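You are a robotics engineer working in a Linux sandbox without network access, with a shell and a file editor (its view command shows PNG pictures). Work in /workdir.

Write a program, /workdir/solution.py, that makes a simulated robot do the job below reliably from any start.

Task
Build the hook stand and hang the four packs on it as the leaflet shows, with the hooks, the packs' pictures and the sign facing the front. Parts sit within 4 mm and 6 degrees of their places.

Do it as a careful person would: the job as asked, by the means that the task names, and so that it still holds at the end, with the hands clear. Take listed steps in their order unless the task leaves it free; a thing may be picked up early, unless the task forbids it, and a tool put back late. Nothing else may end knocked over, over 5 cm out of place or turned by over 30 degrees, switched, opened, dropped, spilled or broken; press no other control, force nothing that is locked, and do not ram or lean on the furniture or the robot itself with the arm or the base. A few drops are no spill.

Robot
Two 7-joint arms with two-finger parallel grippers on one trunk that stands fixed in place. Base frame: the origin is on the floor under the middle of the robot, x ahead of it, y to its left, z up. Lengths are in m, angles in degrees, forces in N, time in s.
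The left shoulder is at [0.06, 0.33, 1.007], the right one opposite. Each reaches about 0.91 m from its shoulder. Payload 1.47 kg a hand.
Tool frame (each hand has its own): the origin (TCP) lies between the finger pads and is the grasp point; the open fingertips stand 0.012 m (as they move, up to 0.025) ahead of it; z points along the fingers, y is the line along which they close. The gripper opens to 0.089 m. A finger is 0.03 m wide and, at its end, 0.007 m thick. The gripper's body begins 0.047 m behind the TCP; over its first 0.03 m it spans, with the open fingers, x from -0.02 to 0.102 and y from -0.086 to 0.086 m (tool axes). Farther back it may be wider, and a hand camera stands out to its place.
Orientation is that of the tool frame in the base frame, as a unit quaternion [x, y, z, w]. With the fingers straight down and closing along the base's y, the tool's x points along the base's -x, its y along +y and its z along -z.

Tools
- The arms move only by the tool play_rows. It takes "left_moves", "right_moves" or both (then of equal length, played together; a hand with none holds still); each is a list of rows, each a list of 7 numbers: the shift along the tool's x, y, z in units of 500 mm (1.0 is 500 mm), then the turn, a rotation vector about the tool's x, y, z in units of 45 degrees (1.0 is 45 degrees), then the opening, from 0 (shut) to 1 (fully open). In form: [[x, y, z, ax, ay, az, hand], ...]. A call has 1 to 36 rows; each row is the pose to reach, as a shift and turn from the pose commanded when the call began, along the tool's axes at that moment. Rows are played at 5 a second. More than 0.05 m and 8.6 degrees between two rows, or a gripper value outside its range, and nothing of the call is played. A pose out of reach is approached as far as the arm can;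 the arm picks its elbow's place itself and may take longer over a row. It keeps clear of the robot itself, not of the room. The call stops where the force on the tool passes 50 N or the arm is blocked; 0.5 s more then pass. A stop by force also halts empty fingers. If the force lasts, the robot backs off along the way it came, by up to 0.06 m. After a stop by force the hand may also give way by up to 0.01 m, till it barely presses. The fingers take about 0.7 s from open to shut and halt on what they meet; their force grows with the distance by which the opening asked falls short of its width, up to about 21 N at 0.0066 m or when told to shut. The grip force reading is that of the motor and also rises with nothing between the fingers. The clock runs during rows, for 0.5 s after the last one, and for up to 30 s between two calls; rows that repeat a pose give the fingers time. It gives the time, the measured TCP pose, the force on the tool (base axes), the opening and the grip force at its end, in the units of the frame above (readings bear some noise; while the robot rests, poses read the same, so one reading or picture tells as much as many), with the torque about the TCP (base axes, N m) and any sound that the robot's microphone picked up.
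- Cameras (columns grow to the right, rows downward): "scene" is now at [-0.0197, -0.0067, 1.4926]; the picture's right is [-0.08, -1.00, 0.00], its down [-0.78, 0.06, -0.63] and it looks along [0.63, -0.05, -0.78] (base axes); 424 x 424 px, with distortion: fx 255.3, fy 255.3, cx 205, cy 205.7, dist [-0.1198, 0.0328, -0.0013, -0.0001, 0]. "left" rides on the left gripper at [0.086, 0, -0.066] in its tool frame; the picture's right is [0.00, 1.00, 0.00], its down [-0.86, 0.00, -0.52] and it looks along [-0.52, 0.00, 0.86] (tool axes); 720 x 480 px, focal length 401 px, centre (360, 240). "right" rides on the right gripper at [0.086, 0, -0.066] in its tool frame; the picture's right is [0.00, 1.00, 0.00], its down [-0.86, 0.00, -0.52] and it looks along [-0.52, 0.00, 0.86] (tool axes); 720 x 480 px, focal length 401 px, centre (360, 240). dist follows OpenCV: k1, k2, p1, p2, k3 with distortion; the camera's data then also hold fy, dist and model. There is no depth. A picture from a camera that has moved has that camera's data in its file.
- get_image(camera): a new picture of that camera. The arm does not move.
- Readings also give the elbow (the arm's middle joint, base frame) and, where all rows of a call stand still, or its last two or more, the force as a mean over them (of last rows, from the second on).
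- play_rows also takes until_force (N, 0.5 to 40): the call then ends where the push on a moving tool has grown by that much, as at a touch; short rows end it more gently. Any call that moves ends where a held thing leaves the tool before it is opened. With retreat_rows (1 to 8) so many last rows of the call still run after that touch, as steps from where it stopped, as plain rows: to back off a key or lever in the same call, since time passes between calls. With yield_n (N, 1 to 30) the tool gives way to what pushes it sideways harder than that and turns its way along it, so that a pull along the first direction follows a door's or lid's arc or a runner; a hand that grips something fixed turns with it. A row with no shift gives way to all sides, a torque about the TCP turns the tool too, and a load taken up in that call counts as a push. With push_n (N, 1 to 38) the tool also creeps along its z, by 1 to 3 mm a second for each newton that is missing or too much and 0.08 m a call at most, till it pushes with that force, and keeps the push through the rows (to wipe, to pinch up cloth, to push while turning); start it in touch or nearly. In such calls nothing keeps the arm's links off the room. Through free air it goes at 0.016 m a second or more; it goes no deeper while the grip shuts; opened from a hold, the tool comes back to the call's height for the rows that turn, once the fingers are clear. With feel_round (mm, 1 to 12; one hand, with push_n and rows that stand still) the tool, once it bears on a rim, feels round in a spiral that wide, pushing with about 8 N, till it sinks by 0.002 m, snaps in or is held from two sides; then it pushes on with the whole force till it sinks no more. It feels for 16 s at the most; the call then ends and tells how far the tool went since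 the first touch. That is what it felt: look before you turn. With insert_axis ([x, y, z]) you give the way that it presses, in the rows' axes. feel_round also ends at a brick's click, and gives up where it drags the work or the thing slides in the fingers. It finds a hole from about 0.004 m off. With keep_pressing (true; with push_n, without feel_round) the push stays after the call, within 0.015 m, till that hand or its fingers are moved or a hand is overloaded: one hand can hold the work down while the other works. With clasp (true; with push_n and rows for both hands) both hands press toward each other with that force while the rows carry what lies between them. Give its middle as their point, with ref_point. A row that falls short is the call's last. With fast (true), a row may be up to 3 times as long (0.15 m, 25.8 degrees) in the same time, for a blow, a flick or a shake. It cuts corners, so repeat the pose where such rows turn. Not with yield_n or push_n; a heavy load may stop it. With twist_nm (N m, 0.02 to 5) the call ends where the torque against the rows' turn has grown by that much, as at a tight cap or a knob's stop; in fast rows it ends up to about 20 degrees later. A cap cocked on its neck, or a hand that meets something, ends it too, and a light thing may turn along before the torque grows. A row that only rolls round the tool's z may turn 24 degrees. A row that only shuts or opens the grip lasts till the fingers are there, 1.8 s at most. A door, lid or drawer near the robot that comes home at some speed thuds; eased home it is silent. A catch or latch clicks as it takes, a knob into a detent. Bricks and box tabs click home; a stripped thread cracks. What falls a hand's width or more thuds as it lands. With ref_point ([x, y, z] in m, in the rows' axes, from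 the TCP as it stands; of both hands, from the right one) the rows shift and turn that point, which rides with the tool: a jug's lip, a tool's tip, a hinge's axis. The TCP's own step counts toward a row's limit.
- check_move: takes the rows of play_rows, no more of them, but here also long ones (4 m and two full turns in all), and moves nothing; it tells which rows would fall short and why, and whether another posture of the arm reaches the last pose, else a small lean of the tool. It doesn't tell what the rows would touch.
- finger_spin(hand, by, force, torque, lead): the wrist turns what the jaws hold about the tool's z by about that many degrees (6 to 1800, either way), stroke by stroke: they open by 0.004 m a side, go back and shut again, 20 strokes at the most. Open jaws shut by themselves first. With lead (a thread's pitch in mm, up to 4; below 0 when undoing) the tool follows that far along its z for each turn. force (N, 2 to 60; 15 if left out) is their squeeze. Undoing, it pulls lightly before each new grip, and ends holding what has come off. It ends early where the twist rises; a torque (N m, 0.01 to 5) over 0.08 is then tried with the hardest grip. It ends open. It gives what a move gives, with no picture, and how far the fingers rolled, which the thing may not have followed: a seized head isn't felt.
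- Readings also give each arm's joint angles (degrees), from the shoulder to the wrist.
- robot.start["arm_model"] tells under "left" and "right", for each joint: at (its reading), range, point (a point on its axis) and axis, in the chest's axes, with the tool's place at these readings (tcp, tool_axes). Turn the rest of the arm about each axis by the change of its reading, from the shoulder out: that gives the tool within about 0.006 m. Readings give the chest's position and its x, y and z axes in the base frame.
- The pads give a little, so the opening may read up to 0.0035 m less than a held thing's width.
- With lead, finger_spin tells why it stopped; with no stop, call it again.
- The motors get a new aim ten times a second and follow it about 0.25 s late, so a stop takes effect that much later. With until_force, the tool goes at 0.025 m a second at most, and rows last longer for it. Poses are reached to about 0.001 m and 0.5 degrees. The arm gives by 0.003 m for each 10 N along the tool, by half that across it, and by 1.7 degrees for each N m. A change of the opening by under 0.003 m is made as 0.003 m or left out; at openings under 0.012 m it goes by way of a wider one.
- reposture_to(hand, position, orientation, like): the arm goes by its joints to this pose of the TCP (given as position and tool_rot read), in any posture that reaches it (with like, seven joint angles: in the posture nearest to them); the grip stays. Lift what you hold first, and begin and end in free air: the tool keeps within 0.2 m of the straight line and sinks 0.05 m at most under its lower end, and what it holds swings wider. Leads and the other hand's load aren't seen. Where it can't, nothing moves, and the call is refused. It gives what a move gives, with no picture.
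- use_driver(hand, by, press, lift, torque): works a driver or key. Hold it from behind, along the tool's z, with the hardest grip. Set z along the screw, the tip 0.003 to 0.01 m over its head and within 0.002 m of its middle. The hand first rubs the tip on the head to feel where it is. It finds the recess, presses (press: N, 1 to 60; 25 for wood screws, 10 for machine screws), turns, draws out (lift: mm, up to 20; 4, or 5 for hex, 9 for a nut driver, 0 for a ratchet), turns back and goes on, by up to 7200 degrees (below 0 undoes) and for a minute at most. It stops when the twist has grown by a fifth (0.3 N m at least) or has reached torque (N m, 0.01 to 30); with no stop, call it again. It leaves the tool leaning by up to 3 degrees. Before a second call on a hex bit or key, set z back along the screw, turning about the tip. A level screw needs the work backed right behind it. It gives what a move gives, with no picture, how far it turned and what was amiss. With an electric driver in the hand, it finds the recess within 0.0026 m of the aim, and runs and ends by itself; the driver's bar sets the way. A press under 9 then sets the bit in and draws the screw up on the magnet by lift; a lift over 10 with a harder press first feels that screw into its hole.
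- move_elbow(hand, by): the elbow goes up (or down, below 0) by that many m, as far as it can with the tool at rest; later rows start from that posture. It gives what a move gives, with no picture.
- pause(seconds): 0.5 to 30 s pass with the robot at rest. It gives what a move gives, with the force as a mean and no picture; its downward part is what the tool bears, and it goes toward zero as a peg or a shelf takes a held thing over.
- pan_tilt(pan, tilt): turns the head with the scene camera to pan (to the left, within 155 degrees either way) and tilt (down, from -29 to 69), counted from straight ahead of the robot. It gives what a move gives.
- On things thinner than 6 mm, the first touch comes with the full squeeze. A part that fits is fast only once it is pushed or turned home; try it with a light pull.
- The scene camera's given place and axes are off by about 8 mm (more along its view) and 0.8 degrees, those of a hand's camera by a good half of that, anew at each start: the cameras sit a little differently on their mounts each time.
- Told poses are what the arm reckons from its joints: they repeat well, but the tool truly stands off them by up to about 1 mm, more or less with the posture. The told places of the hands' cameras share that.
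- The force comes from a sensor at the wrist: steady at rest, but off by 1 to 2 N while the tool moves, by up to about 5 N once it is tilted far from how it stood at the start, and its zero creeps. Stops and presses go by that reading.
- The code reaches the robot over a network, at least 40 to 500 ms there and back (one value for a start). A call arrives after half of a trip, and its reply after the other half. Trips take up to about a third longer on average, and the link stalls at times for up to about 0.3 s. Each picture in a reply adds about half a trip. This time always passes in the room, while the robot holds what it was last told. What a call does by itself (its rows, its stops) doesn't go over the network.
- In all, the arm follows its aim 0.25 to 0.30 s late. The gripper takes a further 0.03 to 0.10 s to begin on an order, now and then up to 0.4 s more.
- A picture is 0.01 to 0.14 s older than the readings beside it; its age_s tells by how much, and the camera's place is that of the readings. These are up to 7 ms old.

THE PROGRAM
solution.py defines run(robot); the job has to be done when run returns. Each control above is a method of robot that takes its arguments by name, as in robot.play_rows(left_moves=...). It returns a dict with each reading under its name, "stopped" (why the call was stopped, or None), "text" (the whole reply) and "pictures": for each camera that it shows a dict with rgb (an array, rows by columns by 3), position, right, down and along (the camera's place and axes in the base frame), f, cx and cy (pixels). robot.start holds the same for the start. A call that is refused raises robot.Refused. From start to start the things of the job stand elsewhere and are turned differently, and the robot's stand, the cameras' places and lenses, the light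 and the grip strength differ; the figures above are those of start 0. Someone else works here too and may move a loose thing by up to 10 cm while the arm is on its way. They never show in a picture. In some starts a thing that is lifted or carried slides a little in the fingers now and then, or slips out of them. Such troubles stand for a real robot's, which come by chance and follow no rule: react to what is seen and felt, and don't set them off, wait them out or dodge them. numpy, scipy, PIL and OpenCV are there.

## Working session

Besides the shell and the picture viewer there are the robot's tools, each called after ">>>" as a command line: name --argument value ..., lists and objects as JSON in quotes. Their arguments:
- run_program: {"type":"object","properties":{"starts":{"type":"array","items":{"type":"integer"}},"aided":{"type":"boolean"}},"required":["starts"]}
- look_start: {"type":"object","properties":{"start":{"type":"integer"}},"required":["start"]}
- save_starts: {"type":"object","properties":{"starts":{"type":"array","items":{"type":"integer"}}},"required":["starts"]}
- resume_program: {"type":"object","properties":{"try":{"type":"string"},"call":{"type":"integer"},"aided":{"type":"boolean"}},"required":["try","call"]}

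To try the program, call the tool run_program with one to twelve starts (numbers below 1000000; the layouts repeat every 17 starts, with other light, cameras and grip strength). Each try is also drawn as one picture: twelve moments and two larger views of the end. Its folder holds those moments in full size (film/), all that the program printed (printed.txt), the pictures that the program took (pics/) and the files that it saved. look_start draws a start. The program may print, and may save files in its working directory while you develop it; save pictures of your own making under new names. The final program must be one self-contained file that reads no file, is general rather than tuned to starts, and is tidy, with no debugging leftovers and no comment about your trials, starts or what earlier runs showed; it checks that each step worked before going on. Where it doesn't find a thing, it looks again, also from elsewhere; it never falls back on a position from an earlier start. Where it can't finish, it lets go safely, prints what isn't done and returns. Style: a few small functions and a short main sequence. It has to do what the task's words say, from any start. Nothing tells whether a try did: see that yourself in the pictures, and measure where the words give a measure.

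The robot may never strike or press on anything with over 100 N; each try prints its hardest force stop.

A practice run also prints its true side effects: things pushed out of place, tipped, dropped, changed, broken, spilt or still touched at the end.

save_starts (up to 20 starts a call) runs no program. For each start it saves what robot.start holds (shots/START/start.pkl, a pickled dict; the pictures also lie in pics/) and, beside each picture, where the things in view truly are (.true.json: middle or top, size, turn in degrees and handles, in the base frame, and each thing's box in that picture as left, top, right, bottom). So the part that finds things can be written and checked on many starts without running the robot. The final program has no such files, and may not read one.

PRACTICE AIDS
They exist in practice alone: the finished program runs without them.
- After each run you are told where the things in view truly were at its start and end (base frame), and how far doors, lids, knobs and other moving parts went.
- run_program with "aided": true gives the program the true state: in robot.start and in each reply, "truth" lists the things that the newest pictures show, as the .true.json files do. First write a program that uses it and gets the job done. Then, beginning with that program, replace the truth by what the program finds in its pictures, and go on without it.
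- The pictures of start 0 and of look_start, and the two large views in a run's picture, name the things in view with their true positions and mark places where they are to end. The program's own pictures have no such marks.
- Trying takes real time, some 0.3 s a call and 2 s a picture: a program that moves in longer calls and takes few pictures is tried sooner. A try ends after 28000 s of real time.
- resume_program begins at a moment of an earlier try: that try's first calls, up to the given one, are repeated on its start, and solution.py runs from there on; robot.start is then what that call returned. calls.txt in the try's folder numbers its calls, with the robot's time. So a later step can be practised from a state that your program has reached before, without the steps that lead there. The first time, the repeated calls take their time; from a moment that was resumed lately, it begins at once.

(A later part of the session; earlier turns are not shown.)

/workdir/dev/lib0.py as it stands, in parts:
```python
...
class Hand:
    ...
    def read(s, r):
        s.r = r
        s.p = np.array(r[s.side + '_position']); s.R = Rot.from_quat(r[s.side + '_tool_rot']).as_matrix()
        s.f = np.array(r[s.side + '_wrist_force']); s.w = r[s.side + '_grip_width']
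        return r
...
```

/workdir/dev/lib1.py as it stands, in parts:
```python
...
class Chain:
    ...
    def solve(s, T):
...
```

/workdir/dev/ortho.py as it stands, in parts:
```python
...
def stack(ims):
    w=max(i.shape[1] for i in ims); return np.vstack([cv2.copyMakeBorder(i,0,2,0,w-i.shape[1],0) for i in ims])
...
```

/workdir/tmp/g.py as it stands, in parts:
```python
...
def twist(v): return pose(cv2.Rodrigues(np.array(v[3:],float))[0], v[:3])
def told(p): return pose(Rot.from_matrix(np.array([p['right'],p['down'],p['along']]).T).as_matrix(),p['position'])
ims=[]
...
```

View /workdir/tmp/a.png

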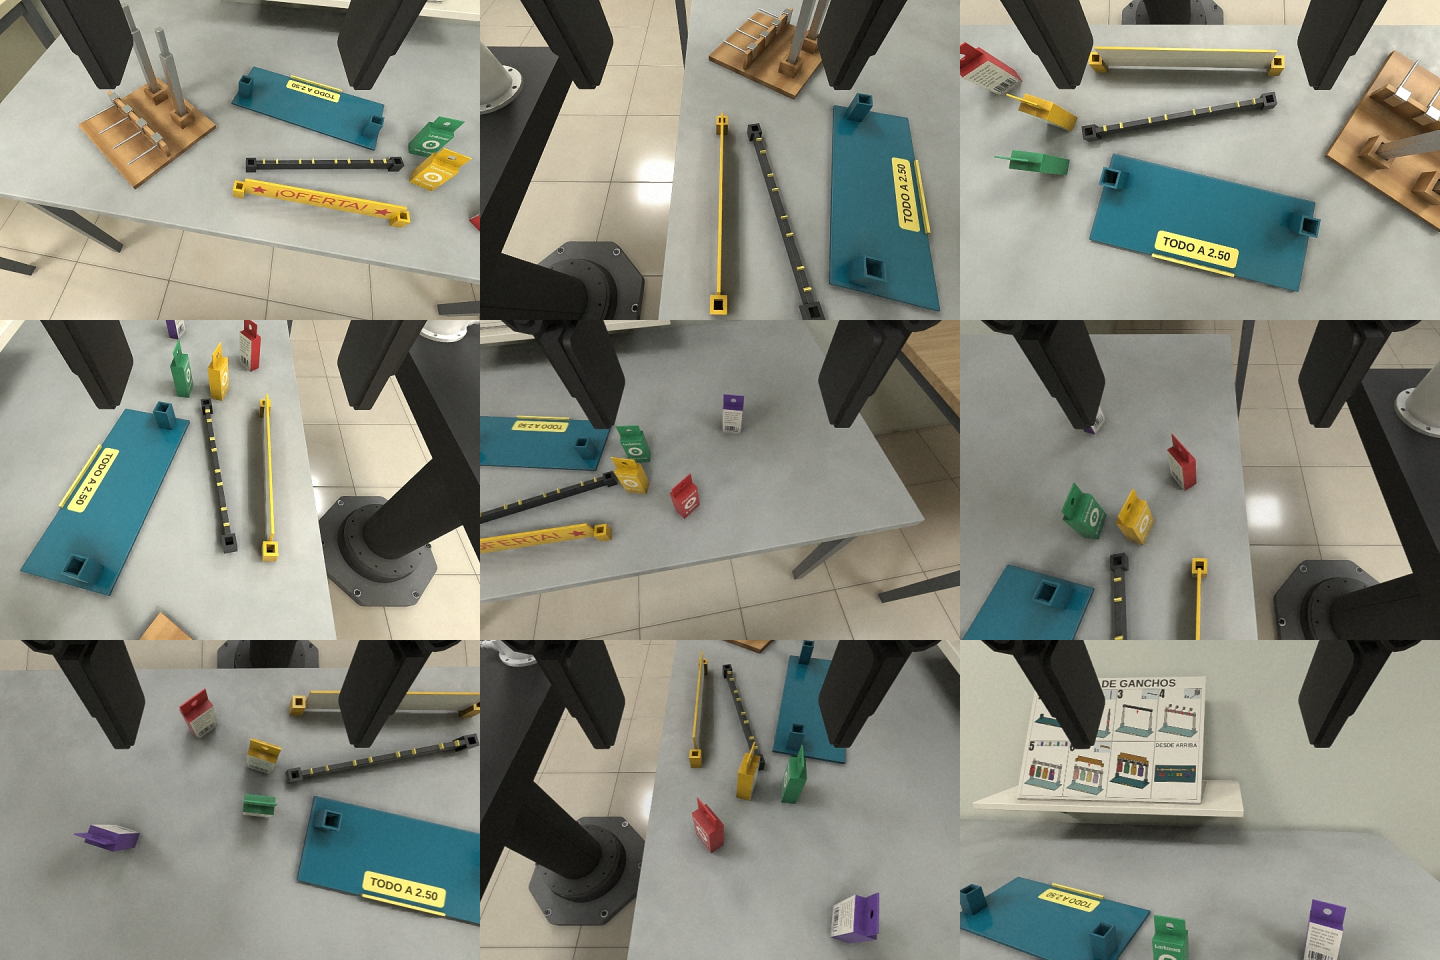

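```bash
cd /workdir; mkdir -p src; cat > src/1_shapes.py <<'EOF'
"""Builds the hook stand and hangs the four packs in the leaflet's order.

Every thing has a box model. Its pose is found by fitting the model's edges to the hand cameras'
pictures, and the same models keep the arms clear of the table, the shelf and the other things.
Poses are 4x4 matrices in metres; models are written in millimetres, with their front toward -y.
"""
from functools import cached_property, lru_cache
from itertools import product

import cv2
import numpy as np
from numpy.linalg import inv, norm
from scipy.spatial import cKDTree
from scipy.spatial.transform import Rotation

MM = 0.001
TABLE = 0.74
OPEN = 0.0888
COLOURS = ('pale', 'black', 'red', 'wood', 'yellow', 'green', 'teal', 'purple')
PACKS = ('red', 'yellow', 'green', 'purple')


class Trouble(Exception):
    """A step did not work."""


# ---------------------------------------------------------------- geometry

def pose(rotation=np.eye(3), place=(0, 0, 0)):
    result = np.eye(4)
    result[:3, :3], result[:3, 3] = rotation, place
    return result


def shift(x=0.0, y=0.0, z=0.0):
    return pose(place=(x, y, z))


def turn(axis, degrees):
    return pose(cv2.Rodrigues(np.radians(degrees) * np.eye(3)['xyz'.index(axis)])[0])


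def apply(frame, points):
    return points @ frame[:3, :3].T + frame[:3, 3]


def rotvec(rotation):
    return Rotation.from_matrix(rotation[:3, :3]).as_rotvec()


def apart(a, b):
    """The distance (m) and the angle (degrees) between two poses."""
    return norm(a[:3, 3] - b[:3, 3]), np.degrees(norm(rotvec(a[:3, :3].T @ b[:3, :3])))


def box_distance(boxes, points):
    """For each point, how far it is outside the nearest box (below 0 inside)."""
    beyond = np.maximum(boxes[:, :, 0] - points[:, None], points[:, None] - boxes[:, :, 1])
    return beyond.max(2).min(1)


def hidden(boxes, points, eye):
    """Which points the boxes hide from the eye."""
    length = norm(eye - points, axis=1)[:, None]
    hits = (boxes - points[:, None, :, None]) / ((eye - points) / length + 1e-12)[:, None, :, None]
    enter, leave = np.maximum(hits.min(3).max(2), 0), hits.max(3).min(2)
    return ((leave - enter > 0.2 * MM) & (enter < length)).any(1)


# ---------------------------------------------------------------- models

def as_boxes(rows):
    return np.array(rows, float).reshape(-1, 3, 2) * MM


def tube(x, y, outer, inner, low, high):
    return [(x - outer, x - inner, y - outer, y + outer, low, high),
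            (x + inner, x + outer, y - outer, y + outer, low, high),
            (x - inner, x + inner, y - outer, y - inner, low, high),
            (x - inner, x + inner, y + inner, y + outer, low, high)]


def outline(*corners):
    return [(a, b, 0) for a, b in zip(corners, corners[1:] + corners[:1])]


def patch(colour, xs, ys, zs, normal=(0, 0, 0)):
    return [(*point, *normal, COLOURS.index(colour)) for point in product(xs, ys, zs)]


def line_samples(a, b, radius=0.0):
    """Rows of point, direction and (for the side of a round rod) signed radius."""
    count = int(np.clip(norm(b - a) / (2 * MM), 1, 30))
    points = np.linspace(a, b, count + 2)[1:-1]
    return np.c_[points, np.tile([*(b - a) / norm(b - a), radius], (count, 1))]


def box_edges(boxes):
    """Samples of the edges of a union of boxes, without its flat seams."""
    for box, axis, ends in product(boxes, range(3), product((0, 1), repeat=2)):
        across = [(axis + 1) % 3, (axis + 2) % 3]
        a, b = box[:, 0].copy(), box[:, 1].copy()
        a[across] = b[across] = box[across, ends]
        rows = line_samples(a, b)
        filled = sum(box_distance(boxes, rows[:, :3] + np.array(side) @ np.eye(3)[across]) < 0
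                     for side in product((-0.3 * MM, 0.3 * MM), repeat=2))
        yield rows[filled % 2 == 1]


def box_skin(box, spacing):
    axes = [np.linspace(low, high, int((high - low) / spacing) + 2) for low, high in box]
    points = np.stack(np.meshgrid(*axes), -1).reshape(-1, 3)
    return points[box_distance(box[None], points) > -1e-6]


class Shape:
    """boxes: its body. bulk: more of it, with no edges to fit. lines: printed or round edges.

    spots: points of known colour, each seen from the side of its normal; the first leads searches.
    grips: (point between the pads, closing axis, width, how far the fingertips pass that point).
    twins: how many turns about its z leave it the same.
    """

    def __init__(self, boxes=(), bulk=(), lines=(), spots=(), grips=(), twins=1, spacing=5):
        self.boxes = as_boxes([*boxes, *bulk])
        self.opaque = as_boxes(boxes)
        drawn = [line_samples(np.array(a) * MM, np.array(b) * MM, r * MM) for a, b, r in lines]
        self.edges = np.vstack([*box_edges(self.opaque), *drawn])
        self.spots = np.array(spots, float).reshape(-1, 7) * ([MM] * 3 + [1] * 4)
        self.skin = np.vstack([box_skin(box, spacing * MM) for box in self.boxes] or [self.edges[:, :3]])
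        self.middle = (self.skin.min(0) + self.skin.max(0)) / 2
        self.grips = [(np.array(at) * MM, axis, width * MM, past * MM) for at, axis, width, past in grips]
        self.twins = [turn('z', 360 * k / twins) for k in range(twins)]


def pack_shape(colour):
    hole = [(5 * np.cos(a), 0, 85 + 5 * np.sin(a)) for a in np.radians(range(0, 360, 20))]
    return Shape([(-20, 20, -12, 12, 0, 70), (-20, 20, -1, 1, 70, 97)], lines=outline(*hole),
                 spots=patch(colour, [0, -13, 13], [0], [73]) + patch(colour, [-13, 13], [0], [88])
                 + patch(colour, [-20], [0], [15, 45], (-1, 0, 0))
                 + patch(colour, [20], [0], [15, 45], (1, 0, 0))
                 + patch(colour, [-15, 15], [-12], [5, 21, 50], (0, -1, 0))
                 + patch('pale', [-13, 13], [12], [28, 45, 62], (0, 1, 0)),
                 grips=[((0, 0, 72), 'x', 40, 17)])


def on_leaflet(right, up):
    """A point of the leaning sheet, from its middle."""
    return right, up * np.cos(np.radians(54.3)), 276 + up * np.sin(np.radians(54.3))


def leaflet_frame(left, right, low, high):
    return outline(*(on_leaflet(*at) for at in ((left, low), (right, low), (right, high), (left, high))))


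RIBS = (21, -21, 45, -45, 87, -87, 111, -111)
ROD = np.array([(0, -7.5, -16), (0, -68, -10.7)])
PLAN = (108, 203, -116, -76)
BASE = Shape([(-155, 155, -65, 65, 0, 6.5), (-60, 60, -65, -61, 6.5, 12.5),
              *tube(-135, 30, 12.2, 9.5, 6.5, 50), *tube(135, 30, 12.2, 9.5, 6.5, 50)],
             lines=outline((-61, -56, 7), (61, -56, 7), (61, -27, 7), (-61, -27, 7)),
             spots=patch('yellow', [0, -30, 30, -55, 55], [-31], [7])
             + patch('teal', [-140, -85, 85, 140], [-50, 0, 50], [7]) + patch('teal', [-40, 0, 40], [35], [7]))
BOARD = Shape([(-100, 100, -100, 100, 0, 11.7), (-95, 95, -19, -11, 11.7, 50),
               *tube(-45, 60, 17, 9.8, 11.7, 37), *tube(45, 60, 17, 9.8, 11.7, 37)],
              spots=patch('wood', [0, -48, 48, -92, 92], [-88, -50, 20], [12]) + patch('wood', [-85, 0, 85], [88], [12]))
POST = Shape([(-7.8, 7.8, -7.8, 7.8, 0, 159.5), (-4.8, 4.8, -4.8, 4.8, 159.5, 202)],
             spots=patch('pale', [0], [0], [196, 170, 140]), twins=4,
             grips=[((0, 0, 186), axis, 10, 18) for axis in 'xy'])
BAR = Shape([(-125.5, 125.5, -4, 4, 1, 21), *tube(-135, 0, 9.5, 5.4, 0, 22), *tube(135, 0, 9.5, 5.4, 0, 22)],
            bulk=[(x - 2, x + 2, -4, 4, 21, 26) for x in RIBS],
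            spots=patch('yellow', RIBS, [0], [23]) + patch('black', [-135, -99, -66, 0, 66, 99, 135], [0], [16]),
            grips=[((0, 0, 13), 'y', 8, 9)], twins=2)
SIGN = Shape([(-125.4, 125.4, -1.7, 1.7, 8.3, 58), *tube(-135, 0, 9.6, 5.4, 0, 28), *tube(135, 0, 9.6, 5.4, 0, 28)],
             spots=patch('yellow', [135, -135], [7.5, -7.5], [26])
             + patch('yellow', [-118, -50, 0, 50, 118], [-1.7], [52], (0, -1, 0))
             + patch('pale', [-100, -50, 0, 50, 100], [1.7], [30], (0, 1, 0)),
             grips=[((0, 0, 42), 'y', 3.4, 18)])
HOOK = Shape([(-9, 9, -7.4, 7.4, 0, 2.8), (-9, 9, -7.4, -4.5, -21, 0), (-9, 9, 4.5, 7.4, -14, 0)],
             bulk=[(-2, 2, -28, -7.4, -18, -12), (-2, 2, -48, -28, -16, -10), (-2, 2, -68, -48, -14.5, -8.5)],
             lines=[(*ROD, 1.7), (*ROD, -1.7)], spots=patch('pale', [0], [0], [2.8]),
             grips=[((0, 0, -4), 'y', 15, 7)])
LEAFLET = Shape(bulk=[(-320, 320, -130, 110, 115, 145), (-900, 900, 95, 110, 0, 700),
                      *((-215, 215, -110 + 24 * k, -70 + 24 * k, 140 + 33 * k, 175 + 33 * k) for k in range(8))],
                lines=leaflet_frame(-210, 210, -161, 161) + leaflet_frame(*PLAN) + leaflet_frame(0, 103, -152, 130),
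                spots=[row for at in product((155, 120, 190), (-109, -80)) for row in patch('teal', *zip(on_leaflet(*at)))]
                + [row for at in product((120, 190), (-135, -55)) for row in patch('pale', *zip(on_leaflet(*at)))],
                spacing=18)
PADS = Shape(lines=[line for y in (-44.4, 44.4)
                    for line in (((-11, y, 10), (11, y, 10), 0), ((-14, y, 7), (-14, y, -14), 0))])


def fingertip(width):
    """How far the fingertips stand ahead of the TCP; they swing on links of 55 mm."""
    return np.sqrt(0.055 ** 2 - (width / 2 - 0.009) ** 2) - 0.030


@lru_cache(maxsize=None)
def hand_boxes(width):
    """The fingers, the gripper's body and, last, the camera, in the tool frame."""
    inner, tip = width / 2 / MM, fingertip(width) / MM
    finger = [(-15, 15, inner, inner + 7, tip - 10, tip),
              (-15, 15, inner, inner + 12.5, tip - 40, tip - 10),
              (-15, 15, inner, inner + 25, tip - 52, tip - 40),
              (-15, 15, min(inner, 38), min(inner + 50, 87), -90, tip - 52)]
    mirrored = [(x0, x1, -y1, -y0, z0, z1) for x0, x1, y0, y1, z0, z1 in finger]
    return as_boxes([*finger, *mirrored, (-29, 29, -54, 54, -90, -47), (-38, 38, -54, 54, -190, -90),
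                     (-60, -33, -20, 20, -123, -80), (35, 85, -8, 8, -128, -85), (72, 112, -17, 17, -100, -61)])


class Part:
    """A thing of the job. Its pose is in the base frame or, while held, in its holder's tool frame."""

    def __init__(self, name, shape, where=None, holder=None):
        self.name, self.shape, self.pose, self.holder = name, shape, where, holder

    @property
    def world(self):
        return self.holder.tool @ self.pose if self.holder else self.pose

    @property
    def middle(self):
        return apply(self.world, self.shape.middle)
EOF
cat > src/2_vision.py <<'EOF'


# ---------------------------------------------------------------- seeing

# How far a fit expects a pose to be off: shifts (m), then turns (rad), in the axes that carry it.
ON_TABLE = (0.01, 0.01, 0.0003, 0.001, 0.001, 0.1)
FIXED = (1e-6,) * 6
MOUNTED = (0.006,) * 3 + (0.012,) * 3


def camera_pose(picture):
    axes = np.array([picture['right'], picture['down'], picture['along']]).T
    return pose(Rotation.from_matrix(axes).as_matrix(), picture['position'])


class View:
    """One picture of a hand's camera, with the parts that may hide each other in it."""

    def __init__(self, arm, picture, parts):
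        self.arm, self.parts, self.width = arm, parts, arm.width
        self.tool = camera_pose(picture) @ inv(arm.told_mount)
        self.focal, self.centre = picture['f'], np.array([picture['cx'], picture['cy']]) - 0.5
        self.image = cv2.GaussianBlur(np.float32(picture['rgb']), (0, 0), 0.7)

    @property
    def camera(self):
        return self.tool @ self.arm.mount

    @cached_property
    def colours(self):
        """Each pixel's index in COLOURS, with the table taken as grey."""
        hue, saturation, value = cv2.split(cv2.cvtColor(self.image / self.arm.grey, cv2.COLOR_RGB2HSV))
        names = np.array([2, 3, 4, 5, 6, 7, 2])[np.digitize(hue, (14, 35, 85, 172, 230, 325))]
        names[saturation < 0.3] = 0
        names[(value < 0.56) & (saturation < 0.4)] = 1
        return names

    @cached_property
    def edge_distance(self):
        """For eight directions, each pixel's distance to an edge that faces that way."""
        dx, dy = cv2.Sobel(self.image, -1, 1, 0), cv2.Sobel(self.image, -1, 0, 1)
        facing = np.arctan2(2 * (dx * dy).sum(2), (dx * dx - dy * dy).sum(2)) / 2
        edges = cv2.Canny(np.uint8(self.image), 14, 28, L2gradient=True) > 0
        return np.array([cv2.distanceTransform(np.uint8(~edges | (abs(np.sin(facing - k * np.pi / 8)) > 0.35)),
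                                               cv2.DIST_L2, 3) for k in range(8)])

    def carrier(self, part):
        """From the frame that the part's pose is given in to the camera's."""
        if part.holder is self.arm:
            return inv(self.arm.mount)
        return inv(self.camera) @ (part.holder.tool if part.holder else np.eye(4))

    def pixels(self, points):
        return points[..., :2] / np.maximum(points[..., 2:], 1e-3) * self.focal + self.centre

    def lookup(self, points):
        """The rows and columns of points in the camera's frame, and which are in the picture."""
        exact = np.rint(self.pixels(points)).astype(int)
        inside = np.clip(exact, 3, np.array(self.image.shape[1::-1]) - 4)
        return inside[..., 1], inside[..., 0], (inside == exact).all(-1)

    def visible(self, points, blockers):
        seen = self.lookup(points)[2]
        solids = [(hand_boxes(self.width)[:9] + np.array([-0.5, 0.5]) * MM, self.arm.mount)]
        solids += [(part.shape.opaque, inv(self.carrier(part) @ part.pose))
                   for part in blockers if part.pose is not None]
        for boxes, frame in solids:
            seen[seen] = ~hidden(boxes, apply(frame, points[seen]), frame[:3, 3])
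        return seen

    def model_edges(self, part, blockers):
        """The part's edge points in sight, in the camera's frame, and their normals in the picture."""
        frame, edges = self.carrier(part) @ part.pose, part.shape.edges
        points = apply(frame, edges[:, :3])
        side = np.cross(points, edges[:, 3:6] @ frame[:3, :3].T)
        length = norm(side, axis=1, keepdims=True) + 1e-12
        points = points + edges[:, 6:] * side / length
        seen = self.visible(points, blockers) & (length[:, 0] > 0.2 * norm(points, axis=1))
        return points[seen], side[seen, :2] / norm(side[seen, :2], axis=1, keepdims=True)

    def model_spots(self, part, blockers):
        frame, spots = self.carrier(part) @ part.pose, part.shape.spots
        points = apply(frame, spots[:, :3])
        toward = -(spots[:, 3:6] @ frame[:3, :3].T * points).sum(1) / norm(points, axis=1)
        seen = self.visible(points, [other for other in blockers if other is not part])
        seen &= (toward > 0.2) | ~spots[:, 3:6].any(1)
        return points[seen], spots[seen, 6]

    def edge_offsets(self, points, normals, radius):
        """How many pixels along its normal each point is from an edge of the picture (nan: none)."""
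        steps = np.arange(-radius - 1, radius + 1.1, 0.5)
        lines = self.pixels(points)[:, None] + normals[:, None] * steps[:, None]
        tangents = normals[:, None, ::-1] * (1, -1)
        a, b, c = (cv2.remap(self.image, np.float32(lines + tangents * k), None, cv2.INTER_CUBIC,
                             borderMode=cv2.BORDER_REPLICATE) for k in (-1.5, 0, 1.5))
        profile = (a + b + c) / 3
        slope = norm(profile[:, 2:] - profile[:, :-2], axis=2)
        before, at, after = slope[:, :-2], slope[:, 1:-1], slope[:, 2:]
        peaks = (at > before) & (at >= after) & (at > 3.5) & (at > norm(c - a, axis=2)[:, 2:-2] / 2)
        offsets = steps[2:-2] + (after - before) / np.maximum(8 * at - 4 * (before + after), 1e-6)
        merit = peaks * np.minimum(at, 4 * radius) * np.exp(-(steps[2:-2] / radius) ** 2)
        return np.where(peaks.any(1), offsets[np.arange(len(points)), merit.argmax(1)], np.nan)


def edge_equations(part, view, radius):
    """The edges' offsets, and how they change as the part and as the camera shift and turn."""
    points, normals = view.model_edges(part, view.parts)
    offsets = view.edge_offsets(points, normals, radius) if len(points) else np.zeros(0)
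    found = np.isfinite(offsets)
    points, normals, depth = points[found], normals[found], points[found, 2:]
    slope = np.c_[normals, -(normals * points[:, :2] / depth).sum(1)] * view.focal / depth
    carrier = view.carrier(part)
    lever = points - apply(carrier, pivot(part))
    by_part = np.c_[slope @ carrier[:3, :3], np.cross(lever, slope) @ carrier[:3, :3]]
    return offsets[found], by_part, -np.c_[slope, np.cross(points, slope)]


def pivot(part):
    return np.array([0, 0, 0.01]) if part.holder else part.pose[:3, 3]


def nudge(step, about=np.zeros(3)):
    return shift(*(about + step[:3])) @ pose(cv2.Rodrigues(step[3:])[0]) @ shift(*-about)


def fit(slack, views, radii=(6, 4, 3, 2.5)):
    """Moves the keys of slack (parts, and arms for their cameras) till models and pictures agree."""
    slots = {key: slice(6 * k, 6 * k + 6) for k, key in enumerate(slack)}
    scale = np.concatenate(list(slack.values()))
    moved = np.zeros(len(scale))
    for radius in radii:
        blocks = []
        for part, view in product((key for key in slack if isinstance(key, Part)), views):
            offsets, by_part, by_camera = edge_equations(part, view, radius)
            block = np.zeros((len(offsets), len(scale) + 1))
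            block[:, slots[part]], block[:, -1] = by_part, offsets
            if view.arm in slots:
                block[:, slots[view.arm]] = by_camera
            blocks.append(block)
        slopes, offsets = np.vstack(blocks)[:, :-1] * scale, np.vstack(blocks)[:, -1]
        step = np.zeros(len(scale))
        for tolerance in radius * np.geomspace(1, 0.25, 6):
            weights = (1 + ((offsets - slopes @ step) / tolerance) ** 2) ** -2 / (radius / 2) ** 2
            step = np.linalg.solve(slopes.T * weights @ slopes + np.eye(len(scale)),
                                   slopes.T @ (weights * offsets) - moved)
        moved += step
        for key, slot in slots.items():
            if isinstance(key, Part):
                key.pose = nudge((step * scale)[slot], pivot(key)) @ key.pose
            else:
                key.mount = key.mount @ nudge((step * scale)[slot])


def agreement(part, views):
    """From 0 to 1, how well the pictures bear out the part's edges and colours; 0 if out of sight."""
    edges, spots = [], []
    for view in views:
        points, normals = view.model_edges(part, view.parts)
        if len(points):
            edges.extend(abs(view.edge_offsets(points, normals, 2.5)) < 1.3)
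        points, colours = view.model_spots(part, view.parts)
        spots.extend(view.colours[view.lookup(points)[:2]] == colours)
    return sum(edges) / max(len(edges), 0.15 * len(part.shape.edges)) * (sum(spots) + 1) / (len(spots) + 1)


def lead_places(part, view, height, near, reach):
    """Places at that height where the part's leading spot may be, in tiles of 10 cm."""
    rows, columns = np.nonzero(view.colours == part.shape.spots[0, 6])
    rays = np.c_[(np.c_[columns, rows] - view.centre) / view.focal, np.ones(len(rows))] @ view.camera[:3, :3].T
    rays = rays[rays[:, 2] < -0.05]
    places = view.camera[:2, 3] + rays[:, :2] * (height - view.camera[2, 3]) / rays[:, 2:]
    cells = np.unique(np.rint(places[(abs(places - near[:2]) < reach).all(1)] / 0.004) @ (1, 1j)) * 0.004
    places = np.c_[cells.real, cells.imag, np.full(len(cells), height)]
    tiles = np.rint((places[:, :2] - near[:2]) / 0.1) @ (1, 1j)
    return [places[tiles == tile] for tile in np.unique(tiles)]


def best_place(part, view, turned, places):
    """Of the places for the leading spot, the one where the part, so turned, looks most likely."""
    part.pose = shift(*(places.mean(0) - apply(turned, part.shape.spots[0, :3]))) @ turned
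    points, normals = view.model_edges(part, [part])
    spots, colours = view.model_spots(part, [])
    if len(points) < 0.15 * len(part.shape.edges):
        return 0, part.pose
    moves = ((places - places.mean(0)) @ view.camera[:3, :3])[:, None]
    rows, columns, inside = view.lookup(spots + moves)
    colour = (((view.colours[rows, columns] == colours) & inside).sum(1) + 1) / (len(spots) + 1)
    few = slice(None, None, 1 + len(points) // 70)
    facing = np.rint(np.arctan2(normals[few, 1], normals[few, 0]) * 8 / np.pi).astype(int) % 8
    rows, columns, inside = view.lookup(points[few] + moves)
    miss = view.edge_distance[facing, rows, columns] * points[few, 2] / view.focal
    score = colour * (inside * np.maximum(1 - miss / 0.008, 0)).mean(1)
    return score.max(), shift(*(places[score.argmax()] - places.mean(0))) @ part.pose


def search(part, views, rests, near, reach, swing=180):
    """Puts the part where it agrees best with the last picture, within reach of near; gives the agreement.

    rests are the ways in which it may lie; each is tried at all headings within swing degrees.
    """
    shape, guesses = part.shape, []
    swing = min(swing, 180 if len(rests) > 1 else 180 / len(shape.twins))
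    for rest in rests:
        step = np.clip(0.8 / norm(np.ptp(apply(rest, shape.edges[:, :3])[:, :2], axis=0)), 4, 12)
        for places in lead_places(part, views[-1], apply(rest, shape.spots[0, :3])[2], near, reach):
            guesses += [best_place(part, views[-1], turn('z', yaw) @ rest, places)
                        for yaw in np.arange(-swing, swing, step)]
    best = 0, None
    for _, part.pose in sorted(guesses, key=lambda guess: -guess[0])[:12]:
        fit({part: ON_TABLE}, views)
        best = max(best, (agreement(part, views), part.pose), key=lambda guess: guess[0])
    part.pose = best[1]
    return best[0]
EOF
cat > dev/t_survey.py <<'EOF'
import pickle,sys,time
exec(open('src/1_shapes.py').read()+open('src/2_vision.py').read())
np.set_printoptions(suppress=True,linewidth=160,precision=1)
class A: pass
def load(i):
    S=pickle.load(open(f'runs/007_start{i}/survey.pkl','rb')); arms={}; parts=[]; views=[]
    for s in('left','right'):
        a=arms[s]=A(); a.width=OPEN; a.tool=pose(Rotation.from_quat(S[0][s+'_tool_rot']).as_matrix(),S[0][s+'_position'])
        a.told_mount=a.mount=inv(a.tool)@camera_pose(S[0]['pictures'][s])
    for r in S[1:]:
        s,p=list(r['pictures'].items())[0]; views.append(View(arms[s],p,parts))
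    for s,k in(('left',2),('right',6)): arms[s].grey=np.median(views[k].image[:300],axis=(0,1))
    T={}
    for r in S:
        for t in r['truth']: T[t['name']]=t
    return arms,parts,views,T
NAMES=dict(base='stand base',board='parts board',bar='cross bar',sign='offer sign',red='hair tie pack',green='dental floss pack',yellow='plaster pack',purple='lip balm pack',leaflet='leaflet')
def err(p,T):
    t=T.get(NAMES[p.name])
    if t is None or p.pose is None: return '?'
    return '%.0f,%.0f,%.0f'%(*((p.pose[:2,3]-t['centre'][:2])*1000),(np.degrees(np.arctan2(p.pose[1,0],p.pose[0,0]))-t['yaw']+180)%360-180)
if __name__=='__main__':
  for i in map(int,sys.argv[1:]):
    arms,parts,views,T=load(i); pads=[]
    for a in arms.values():
        pads.append(Part('pads',PADS,np.eye(4),a)); vs=[v for v in views if v.arm is a]
        fit({pads[-1]:FIXED,a:MOUNTED},vs,(35,25,12,6,3)); print(i,(inv(a.told_mount)@a.mount)[:3,3]*1000,round(agreement(pads[-1],vs),2),a.grey,end=' ')
    print()
    for n,sh,k in [('base',BASE,2),('board',BOARD,0),('bar',BAR,2),('sign',SIGN,0),*[(c,pack_shape(c),4) for c in PACKS],('leaflet',LEAFLET,8)]:
        p=Part(n,sh); parts.append(p); t=time.time()
        if n=='leaflet': s=search(p,[views[k]],[shift(z=TABLE)@turn('z',-90)],np.array([.95,-.15]),(.25,.35),12)
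        else: s=search(p,[views[k]],[shift(z=TABLE)],np.array([.62,0]),(.33,.7))
        print(f'{n} {s:.2f} [{err(p,T)}] {time.time()-t:.0f}s',end=' | ')
    print()
EOF
export OMP_NUM_THREADS=1 OPENBLAS_NUM_THREADS=1; python3 dev/t_survey.py 0 1 2 3 > tmp/o1 & python3 dev/t_survey.py 4 5 6 7 8 >tmp/o2; wait; cat tmp/o1 tmp/o2
```

```text
0 [ 0.  0. -0.] 0.0 [129.7 125.8 120.9] 0 [ 0.  0. -0.] 0.0 [159.3 153.7 143.7] 
base 0.70 [-2,-2,-1] 5s | board 0.53 [-5,3,0] 10s | bar 0.51 [-22,-129,-0] 2s | sign 0.85 [-2,9,-0] 4s | red 0.71 [-1,4,2] 1s | yellow 0.84 [0,-1,2] 2s | green 0.65 [-4,1,-1] 1s | purple 0.70 [-1,2,-0] 1s | leaflet 0.26 [-34,109,4] 0s | 
1 [-0.  0.  0.] 0.0 [136.5 134.7 122.9] 1 [-0. -0.  0.] 0.0 [154.  156.6 148.1] 
base 0.80 [-4,-2,-0] 8s | board 0.71 [5,4,0] 11s | bar 0.54 [-5,-2,-180] 3s | sign 0.79 [4,2,0] 6s | red 0.97 [3,4,1] 1s | yellow 0.94 [3,3,-0] 2s | green 0.89 [4,4,-2] 1s | purple 0.84 [2,4,1] 1s | leaflet 0.36 [-20,116,6] 0s | 
2 [-0.  0.  0.] 0.0 [123.3 113.7 111.9] 2 [0. 0. 0.] 0.0 [115.8 118.3 111.9] 
base 0.93 [1,1,-0] 15s | board 0.23 [37,16,0] 9s | bar 0.62 [1,1,179] 5s | sign 0.81 [-5,-1,-1] 11s | red 0.79 [-2,-1,-179] 1s | yellow 0.86 [-3,-2,-3] 1s | green 0.86 [-4,-2,-1] 1s | purple 0.83 [-3,-1,2] 1s | leaflet 0.82 [-8,-2,-1] 1s | 
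3 [ 0.  0. -0.] 0.0 [163.3 155.3 141.2] 3 [ 0. -0. -0.] 0.0 [130.1 127.1 120.4] 
base 0.88 [-10,-1,-0] 8s | board 0.56 [13,6,1] 12s | bar 0.54 [-146,-139,91] 2s | sign 0.89 [11,4,-0] 4s | red 0.85 [-2,7,-0] 1s | yellow 0.93 [-2,7,0] 2s | green 0.96 [-1,8,-2] 1s | purple 0.98 [-1,8,-2] 1s | leaflet 0.61 [-13,9,1] 1s | 
4 [-0.  0.  0.] 0.0 [137.8 132.3 125.2] 4 [ 0. -0.  0.] 0.0 [115.5 114.5 109.4] 
base 0.94 [-1,3,-0] 6s | board 0.82 [-1,-5,-0] 12s | bar 0.75 [-1,4,-0] 2s | sign 0.78 [-4,-4,179] 4s | red 0.62 [-3,-4,1] 1s | yellow 0.86 [-2,-4,-1] 2s | green 0.94 [-2,-4,-1] 1s | purple 0.89 [-2,-5,0] 1s | leaflet 0.82 [-7,-3,1] 1s | 
5 [-0.  0.  0.] 0.0 [142.  134.6 114.7] 5 [ 0. -0.  0.] 0.0 [126.4 125.2 108.3] 
base 0.74 [9,0,2] 5s | board 0.62 [-5,-3,1] 10s | bar 0.78 [3,-1,-0] 2s | sign 0.88 [-3,-9,1] 3s | red 0.87 [-2,1,-180] 1s | yellow 0.88 [0,0,-0] 1s | green 0.95 [-0,1,-2] 1s | purple 0.96 [-3,1,-2] 1s | leaflet 0.80 [-3,2,1] 1s | 
6 [-0. -0. -0.] 0.0 [136.3 133.5 126.8] 6 [-0.  0.  0.] 0.0 [132.4 134.5 129.2] 
base 0.87 [2,4,0] 7s | board 0.73 [-1,-2,0] 12s | bar 0.17 [-9,72,21] 2s | sign 0.66 [-105,160,89] 4s | red 0.90 [7,-1,-179] 1s | yellow 0.85 [9,1,-1] 2s | green 0.92 [10,2,-1] 1s | purple 0.84 [12,1,1] 1s | leaflet 0.43 [9,6,4] 1s | 
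7 [-0. -0.  0.] 0.0 [138.7 138.4 128.1] 7 [-0.  0.  0.] 0.0 [152.5 142.1 126.3] 
base 0.94 [3,1,-0] 7s | board 0.73 [-4,1,-1] 12s | bar 0.21 [-60,-3,39] 2s | sign 0.90 [-156,115,91] 4s | red 0.84 [-5,2,2] 1s | yellow 0.86 [-4,3,0] 1s | green 0.80 [-5,1,1] 1s | purple 0.89 [-7,1,-5] 1s | leaflet 0.55 [-15,0,-2] 1s | 
8 [0. 0. 0.] 0.0 [173.6 171.2 157.9] 8 [-0. -0.  0.] 0.0 [147.3 147.9 139.2] 
base 0.89 [-5,-2,-1] 11s | board 0.70 [8,4,-1] 14s | bar 0.43 [1,-1,-178] 4s | sign 0.89 [5,3,-0] 9s | red 0.85 [3,-4,-1] 1s | yellow 0.86 [2,-5,-0] 1s | green 0.87 [0,-5,2] 1s | purple 0.96 [1,-3,1] 1s | leaflet 0.35 [7,77,-13] 1s | 
```

```bash
cd /workdir; python3 - <<'EOF'
import re
s=open('src/1_shapes.py').read()
a=s.index('def box_distance'); b=s.index('# ---------------------------------------------------------------- models')
s=s[:a]+'''def box_distance(boxes, points):
    """For each point, how far it is outside the nearest box (below 0 inside)."""
    low, high = boxes.T[..., None]
    along = np.ascontiguousarray(points.T)[:, None]
    return np.maximum(low - along, along - high).max(0).min(0)


def hidden(boxes, points, eye):
    """Which points the boxes hide from the eye."""
    length = norm(points - eye, axis=1)
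    rays = np.ascontiguousarray((points - eye).T) / length + 1e-12
    a, b = (boxes.T - eye[:, None])[..., None] / rays[:, None]
    enter, leave = np.minimum(a, b).max(0), np.maximum(a, b).min(0)
    return (np.minimum(leave, length) - np.maximum(enter, 0) > 0.2 * MM).any(0)


'''+s[b:]
open('src/1_shapes.py','w').write(s)
s=open('src/2_vision.py').read()
s=s.replace('''    def visible(self, points, blockers):
        seen = self.lookup(points)[2]
        solids = [(hand_boxes(self.width)[:9] + np.array([-0.5, 0.5]) * MM, self.arm.mount)]
        solids += [(part.shape.opaque, inv(self.carrier(part) @ part.pose))
                   for part in blockers if part.pose is not None]
''','''    def visible(self, points, blockers):
        """Which points are in the picture and, if any blockers are given, not behind them or the fingers."""
        seen = self.lookup(points)[2]
        solids = [(part.shape.opaque, inv(self.carrier(part) @ part.pose))
                  for part in blockers if part.pose is not None]
        if blockers:
            solids.append((hand_boxes(self.width)[:9] + np.array([-0.5, 0.5]) * MM, self.arm.mount))
''')
s=s.replace('''    def model_edges(self, part, blockers):''','''    def model_edges(self, part, blockers, every=1):''').replace("part.pose, part.shape.edges\n","part.pose, part.shape.edges[::every]\n")
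s=s.replace('''    points, normals = view.model_edges(part, view.parts)
    offsets =''','''    points, normals = view.model_edges(part, [] if part.shape is PADS else view.parts)
    offsets =''')
s=s.replace('''    points, normals = view.model_edges(part, [part])
''','''    points, normals = view.model_edges(part, [part], 1 + len(part.shape.edges) // 150)
''').replace("if len(points) < 0.15 * len(part.shape.edges):","if len(points) < 20:")
s=s.replace("    few = slice(None, None, 1 + len(points) // 70)\n","").replace("[few, ","[:, ").replace("points[few]","points")
s=s.replace("0.15 * len(part.shape.edges)","0.33 * len(part.shape.edges)")
a=s.index('    best = 0, None'); 
s=s[:a]+'''    poses = [where for _, where in sorted(guesses, key=lambda guess: -guess[0])[:10]]
    best = 0, None
    for part.pose in poses + [where @ turn('z', 180) for where in poses[:2]]:
        fit({part: ON_TABLE}, views, (8, 5, 3, 2.5))
        best = max(best, (agreement(part, views), part.pose), key=lambda guess: guess[0])
    part.pose = best[1]
    return best[0]
'''
open('src/2_vision.py','w').write(s)
s=open('dev/t_survey.py').read()
s=s[:s.index("if __name__")]+'''
def overlay(v,parts,s=2):
    im=cv2.resize(np.uint8(v.image)[...,::-1],None,fx=s,fy=s,interpolation=cv2.INTER_CUBIC)
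    for p in parts:
        if p.pose is None or (p.holder and p.holder is not v.arm): continue
        for u in v.pixels(v.model_edges(p,[] if p.shape is PADS else v.parts)[0]): cv2.circle(im,tuple(int(round(a)) for a in (u+.5)*s-.5),1,(0,255,0),-1)
        for u in v.pixels(v.model_spots(p,v.parts)[0]): cv2.circle(im,tuple(int(round(a)) for a in (u+.5)*s-.5),2,(255,0,255),-1)
    return im[::-1,::-1]
def survey(i):
    arms,parts,views,T=load(i); pads=[]; t=time.time()
    for a in arms.values():
        pads.append(Part('pads',PADS,np.eye(4),a)); vs=[v for v in views if v.arm is a]
        fit({pads[-1]:FIXED,a:MOUNTED},vs,(35,25,12,6,3)); a.tool=shift(z=5)
    for n,sh,ks in [('base',BASE,(2,6)),('board',BOARD,(0,1)),('bar',BAR,(2,6,3,7)),('sign',SIGN,(0,4,3,7)),*[(c,pack_shape(c),(4,5,6)) for c in PACKS],('leaflet',LEAFLET,(8,))]:
        p=Part(n,sh); parts.append(p); sc=[]
        for k in ks:
            if n=='leaflet': s=search(p,[views[k]],[shift(z=TABLE)@turn('z',-90)],np.array([.95,-.15]),(.25,.35),12)
            else: s=search(p,[v for v in views[:8] if v is not views[k] and n!='base']+[views[k]],[shift(z=TABLE)],np.array([.62,0]),(.33,.7))
            sc.append(round(float(s),2))
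            if s>.6: break
        if n=='base': fit({p:ON_TABLE,**{q:FIXED for q in pads},**{a:MOUNTED for a in arms.values()}},views[:8],(16,10,6,4,3))
        if n=='purple': fit({**{p:ON_TABLE for p in parts},**{q:FIXED for q in pads},**{a:MOUNTED for a in arms.values()}},views[:8],(4,3,2.5))
        print(f'{n} {sc} [{err(p,T)}]',end=' | ')
    print(round(time.time()-t),'s')
    return arms,parts,views,T,pads
if __name__=='__main__':
  for i in map(int,sys.argv[1:]):
    arms,parts,views,T,pads=survey(i)
    for k in (2,6,8): cv2.imwrite(f'tmp/sv{i}_{k}.png',overlay(views[k],parts+pads))
    m={a:a.mount for a in arms.values()}
    fit({**{p:ON_TABLE for p in parts[:8]},**{a:MOUNTED for a in arms.values()}},views[:8],(4,3,2.5,2.5))
    print('   pads at',[(apply(a.mount@inv(m[a]),np.array([-.014,0,.01]))*1000) for a in m],[rotvec(a.mount@inv(m[a]))*1000 for a in m],[(inv(a.told_mount)@a.mount)[:3,3]*1000 for a in m])
'''
open('dev/t_survey.py','w').write(s)
EOF
export OMP_NUM_THREADS=1 OPENBLAS_NUM_THREADS=1; python3 dev/t_survey.py 0 1 2 3 > tmp/o1 & python3 dev/t_survey.py 4 5 6 7 8 >tmp/o2; wait; cat tmp/o1 tmp/o2 | sed 's/array//g'; python3 -c "
import cv2,numpy as np
cv2.imwrite('tmp/a.png',np.vstack([cv2.imread('tmp/sv4_8.png')[:620],cv2.imread('tmp/sv8_2.png')[:500]]))"
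```

```text
base [0.8] [1,0,-0] | board [0.69] [-0,1,-0] | bar [0.73] [0,-0,-180] | sign [0.81] [1,-1,-0] | red [0.78] [0,-1,0] | yellow [0.85] [1,-1,0] | green [0.77] [1,-1,-0] | purple [0.85] [1,-1,1] | leaflet [0.28] [-24,103,-2] | 12 s
   pads at [([-13.7,   0.5,  10.4]), ([-13.8,  -0.5,  10.6])] [([ 1.2, -1.2,  0.6]), ([-1. , -1.2, -0.5])] [([-0.6, -4.1, -8.8]), ([ 1.6, -1.3, -4.7])]
base [0.81] [1,1,0] | board [0.72] [-2,1,0] | bar [0.74] [0,1,-180] | sign [0.82] [-0,0,0] | red [0.78] [1,1,0] | yellow [0.84] [1,1,-0] | green [0.82] [1,2,-1] | purple [0.84] [-0,2,0] | leaflet [0.39] [-24,107,4] | 15 s
   pads at [([-13.9,   0.1,  10.4]), ([-14.5,   0.1,  10.1])] [([ 0.3, -0.9,  0.4]), ([0.1, 1.1, 0. ])] [([-4.6, -2.9,  0.1]), ([-2.5,  3.3, -0.3])]
base [0.92] [-0,0,0] | board [0.16, 0.18] [-1,1,90] | bar [0.75] [-1,-1,180] | sign [0.89] [-1,0,-0] | red [0.91] [0,-1,0] | yellow [0.91] [0,-0,-0] | green [0.85] [1,-0,1] | purple [0.89] [0,-1,-0] | leaflet [0.78] [-6,4,2] | 24 s
   pads at [([-13.7,  -0.3,  10.1]), ([-14.1,  -0.1,  10.2])] [([-0.8, -0.7, -0.3]), ([-0.2,  0. , -0.2])] [([-1.4, -1.6,  1.5]), ([ 0.2,  4.3, -4.2])]
base [0.85] [0,1,-0] | board [0.68] [1,1,0] | bar [0.76] [-0,0,-180] | sign [0.89] [-0,-0,-0] | red [0.86] [-0,0,-1] | yellow [0.89] [0,-0,-1] | green [0.86] [0,-1,0] | purple [0.89] [0,0,1] | leaflet [0.66] [-2,5,0] | 15 s
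   pads at [([-14.1,   0.2,  10.4]), ([-14.1,  -0.3,  10.5])] [([ 0.3, -0.2,  0.3]), ([-0.8, -0.3, -0.5])] [([  1.4, -10.3,  -2.5]), ([-4.1, -0.3,  3.8])]
base [0.91] [0,0,-0] | board [0.68] [-2,-0,0] | bar [0.75] [-0,-0,-180] | sign [0.52, 0.71] [-1,-1,0] | red [0.77] [0,-0,-1] | yellow [0.86] [1,1,-1] | green [0.86] [1,0,-1] | purple [0.85] [1,0,-0] | leaflet [0.83] [2,5,1] | 14 s
   pads at [([-14.4,  -0.6,  10. ]), ([-14.4,   0.1,  10. ])] [([-1.6,  1. , -0.5]), ([ 0.1,  1. , -0.1])] [([ 2.6, -0.2, -0.3]), ([2.9, 1.4, 6.2])]
base [0.87] [1,-1,0] | board [0.7] [1,0,0] | bar [0.7] [-0,-1,180] | sign [0.86] [-0,-1,-0] | red [0.77] [0,-2,-0] | yellow [0.88] [-0,-1,0] | green [0.89] [1,-0,1] | purple [0.93] [0,-1,1] | leaflet [0.83] [-2,1,0] | 14 s
   pads at [([-13.8,   0.5,  10.3]), ([-13.7,   0.3,  10.5])] [([ 1.1, -0.7,  0.6]), ([ 0.7, -1.2,  0.4])] [([ 2.5, -0.5,  9.2]), ([-0.7, -3.4, -2.4])]
base [0.85] [-0,1,0] | board [0.71] [-0,1,-0] | bar [0.08, 0.73] [-0,0,0] | sign [0.3, 0.87] [0,-0,-0] | red [0.91] [-0,-1,0] | yellow [0.89] [0,-0,-2] | green [0.9] [0,-0,0] | purple [0.83] [1,-1,0] | leaflet [0.64] [-1,0,0] | 19 s
   pads at [([-13.8,   0.3,   9.9]), ([-13.9,   0. ,  10.3])] [([ 0.7, -0.4,  0.2]), ([ 0. , -0.9, -0. ])] [([ 3.3, -0.5, -4.6]), ([-4.3, -5.6,  3.9])]
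base [0.91] [-0,1,-0] | board [0.67] [-0,2,-0] | bar [0.07, 0.57, 0.73] [-1,1,0] | sign [0.83] [-1,1,-0] | red [0.91] [-1,-0,1] | yellow [0.91] [-1,1,1] | green [0.84] [-1,1,-0] | purple [0.82] [-1,-1,0] | leaflet [0.79] [-7,3,0] | 17 s
   pads at [([-13.5,   0.4,  10.8]), ([-13.6,  -0.3,  10.2])] [([ 0.9, -2.1,  0.6]), ([-0.9, -1.2, -0.1])] [([ 2. ,  2.2, -1.6]), ([ 0.5,  4.7, -3. ])]
base [0.89] [1,1,-0] | board [0.68] [0,1,-0] | bar [0.75] [1,0,180] | sign [0.9] [1,1,-0] | red [0.9] [1,0,-1] | yellow [0.92] [1,1,0] | green [0.83] [1,0,0] | purple [0.94] [0,-0,0] | leaflet [0.35] [-26,106,4] | 14 s
   pads at [([-14.2,   0.1,  10.1]), ([-14.3,   0.2,  10.3])] [([0.3, 0.4, 0.2]), ([0.4, 0.3, 0.1])] [([-1.6, -6.4,  0.3]), ([ 0.6,  1.7, -6.1])]
```

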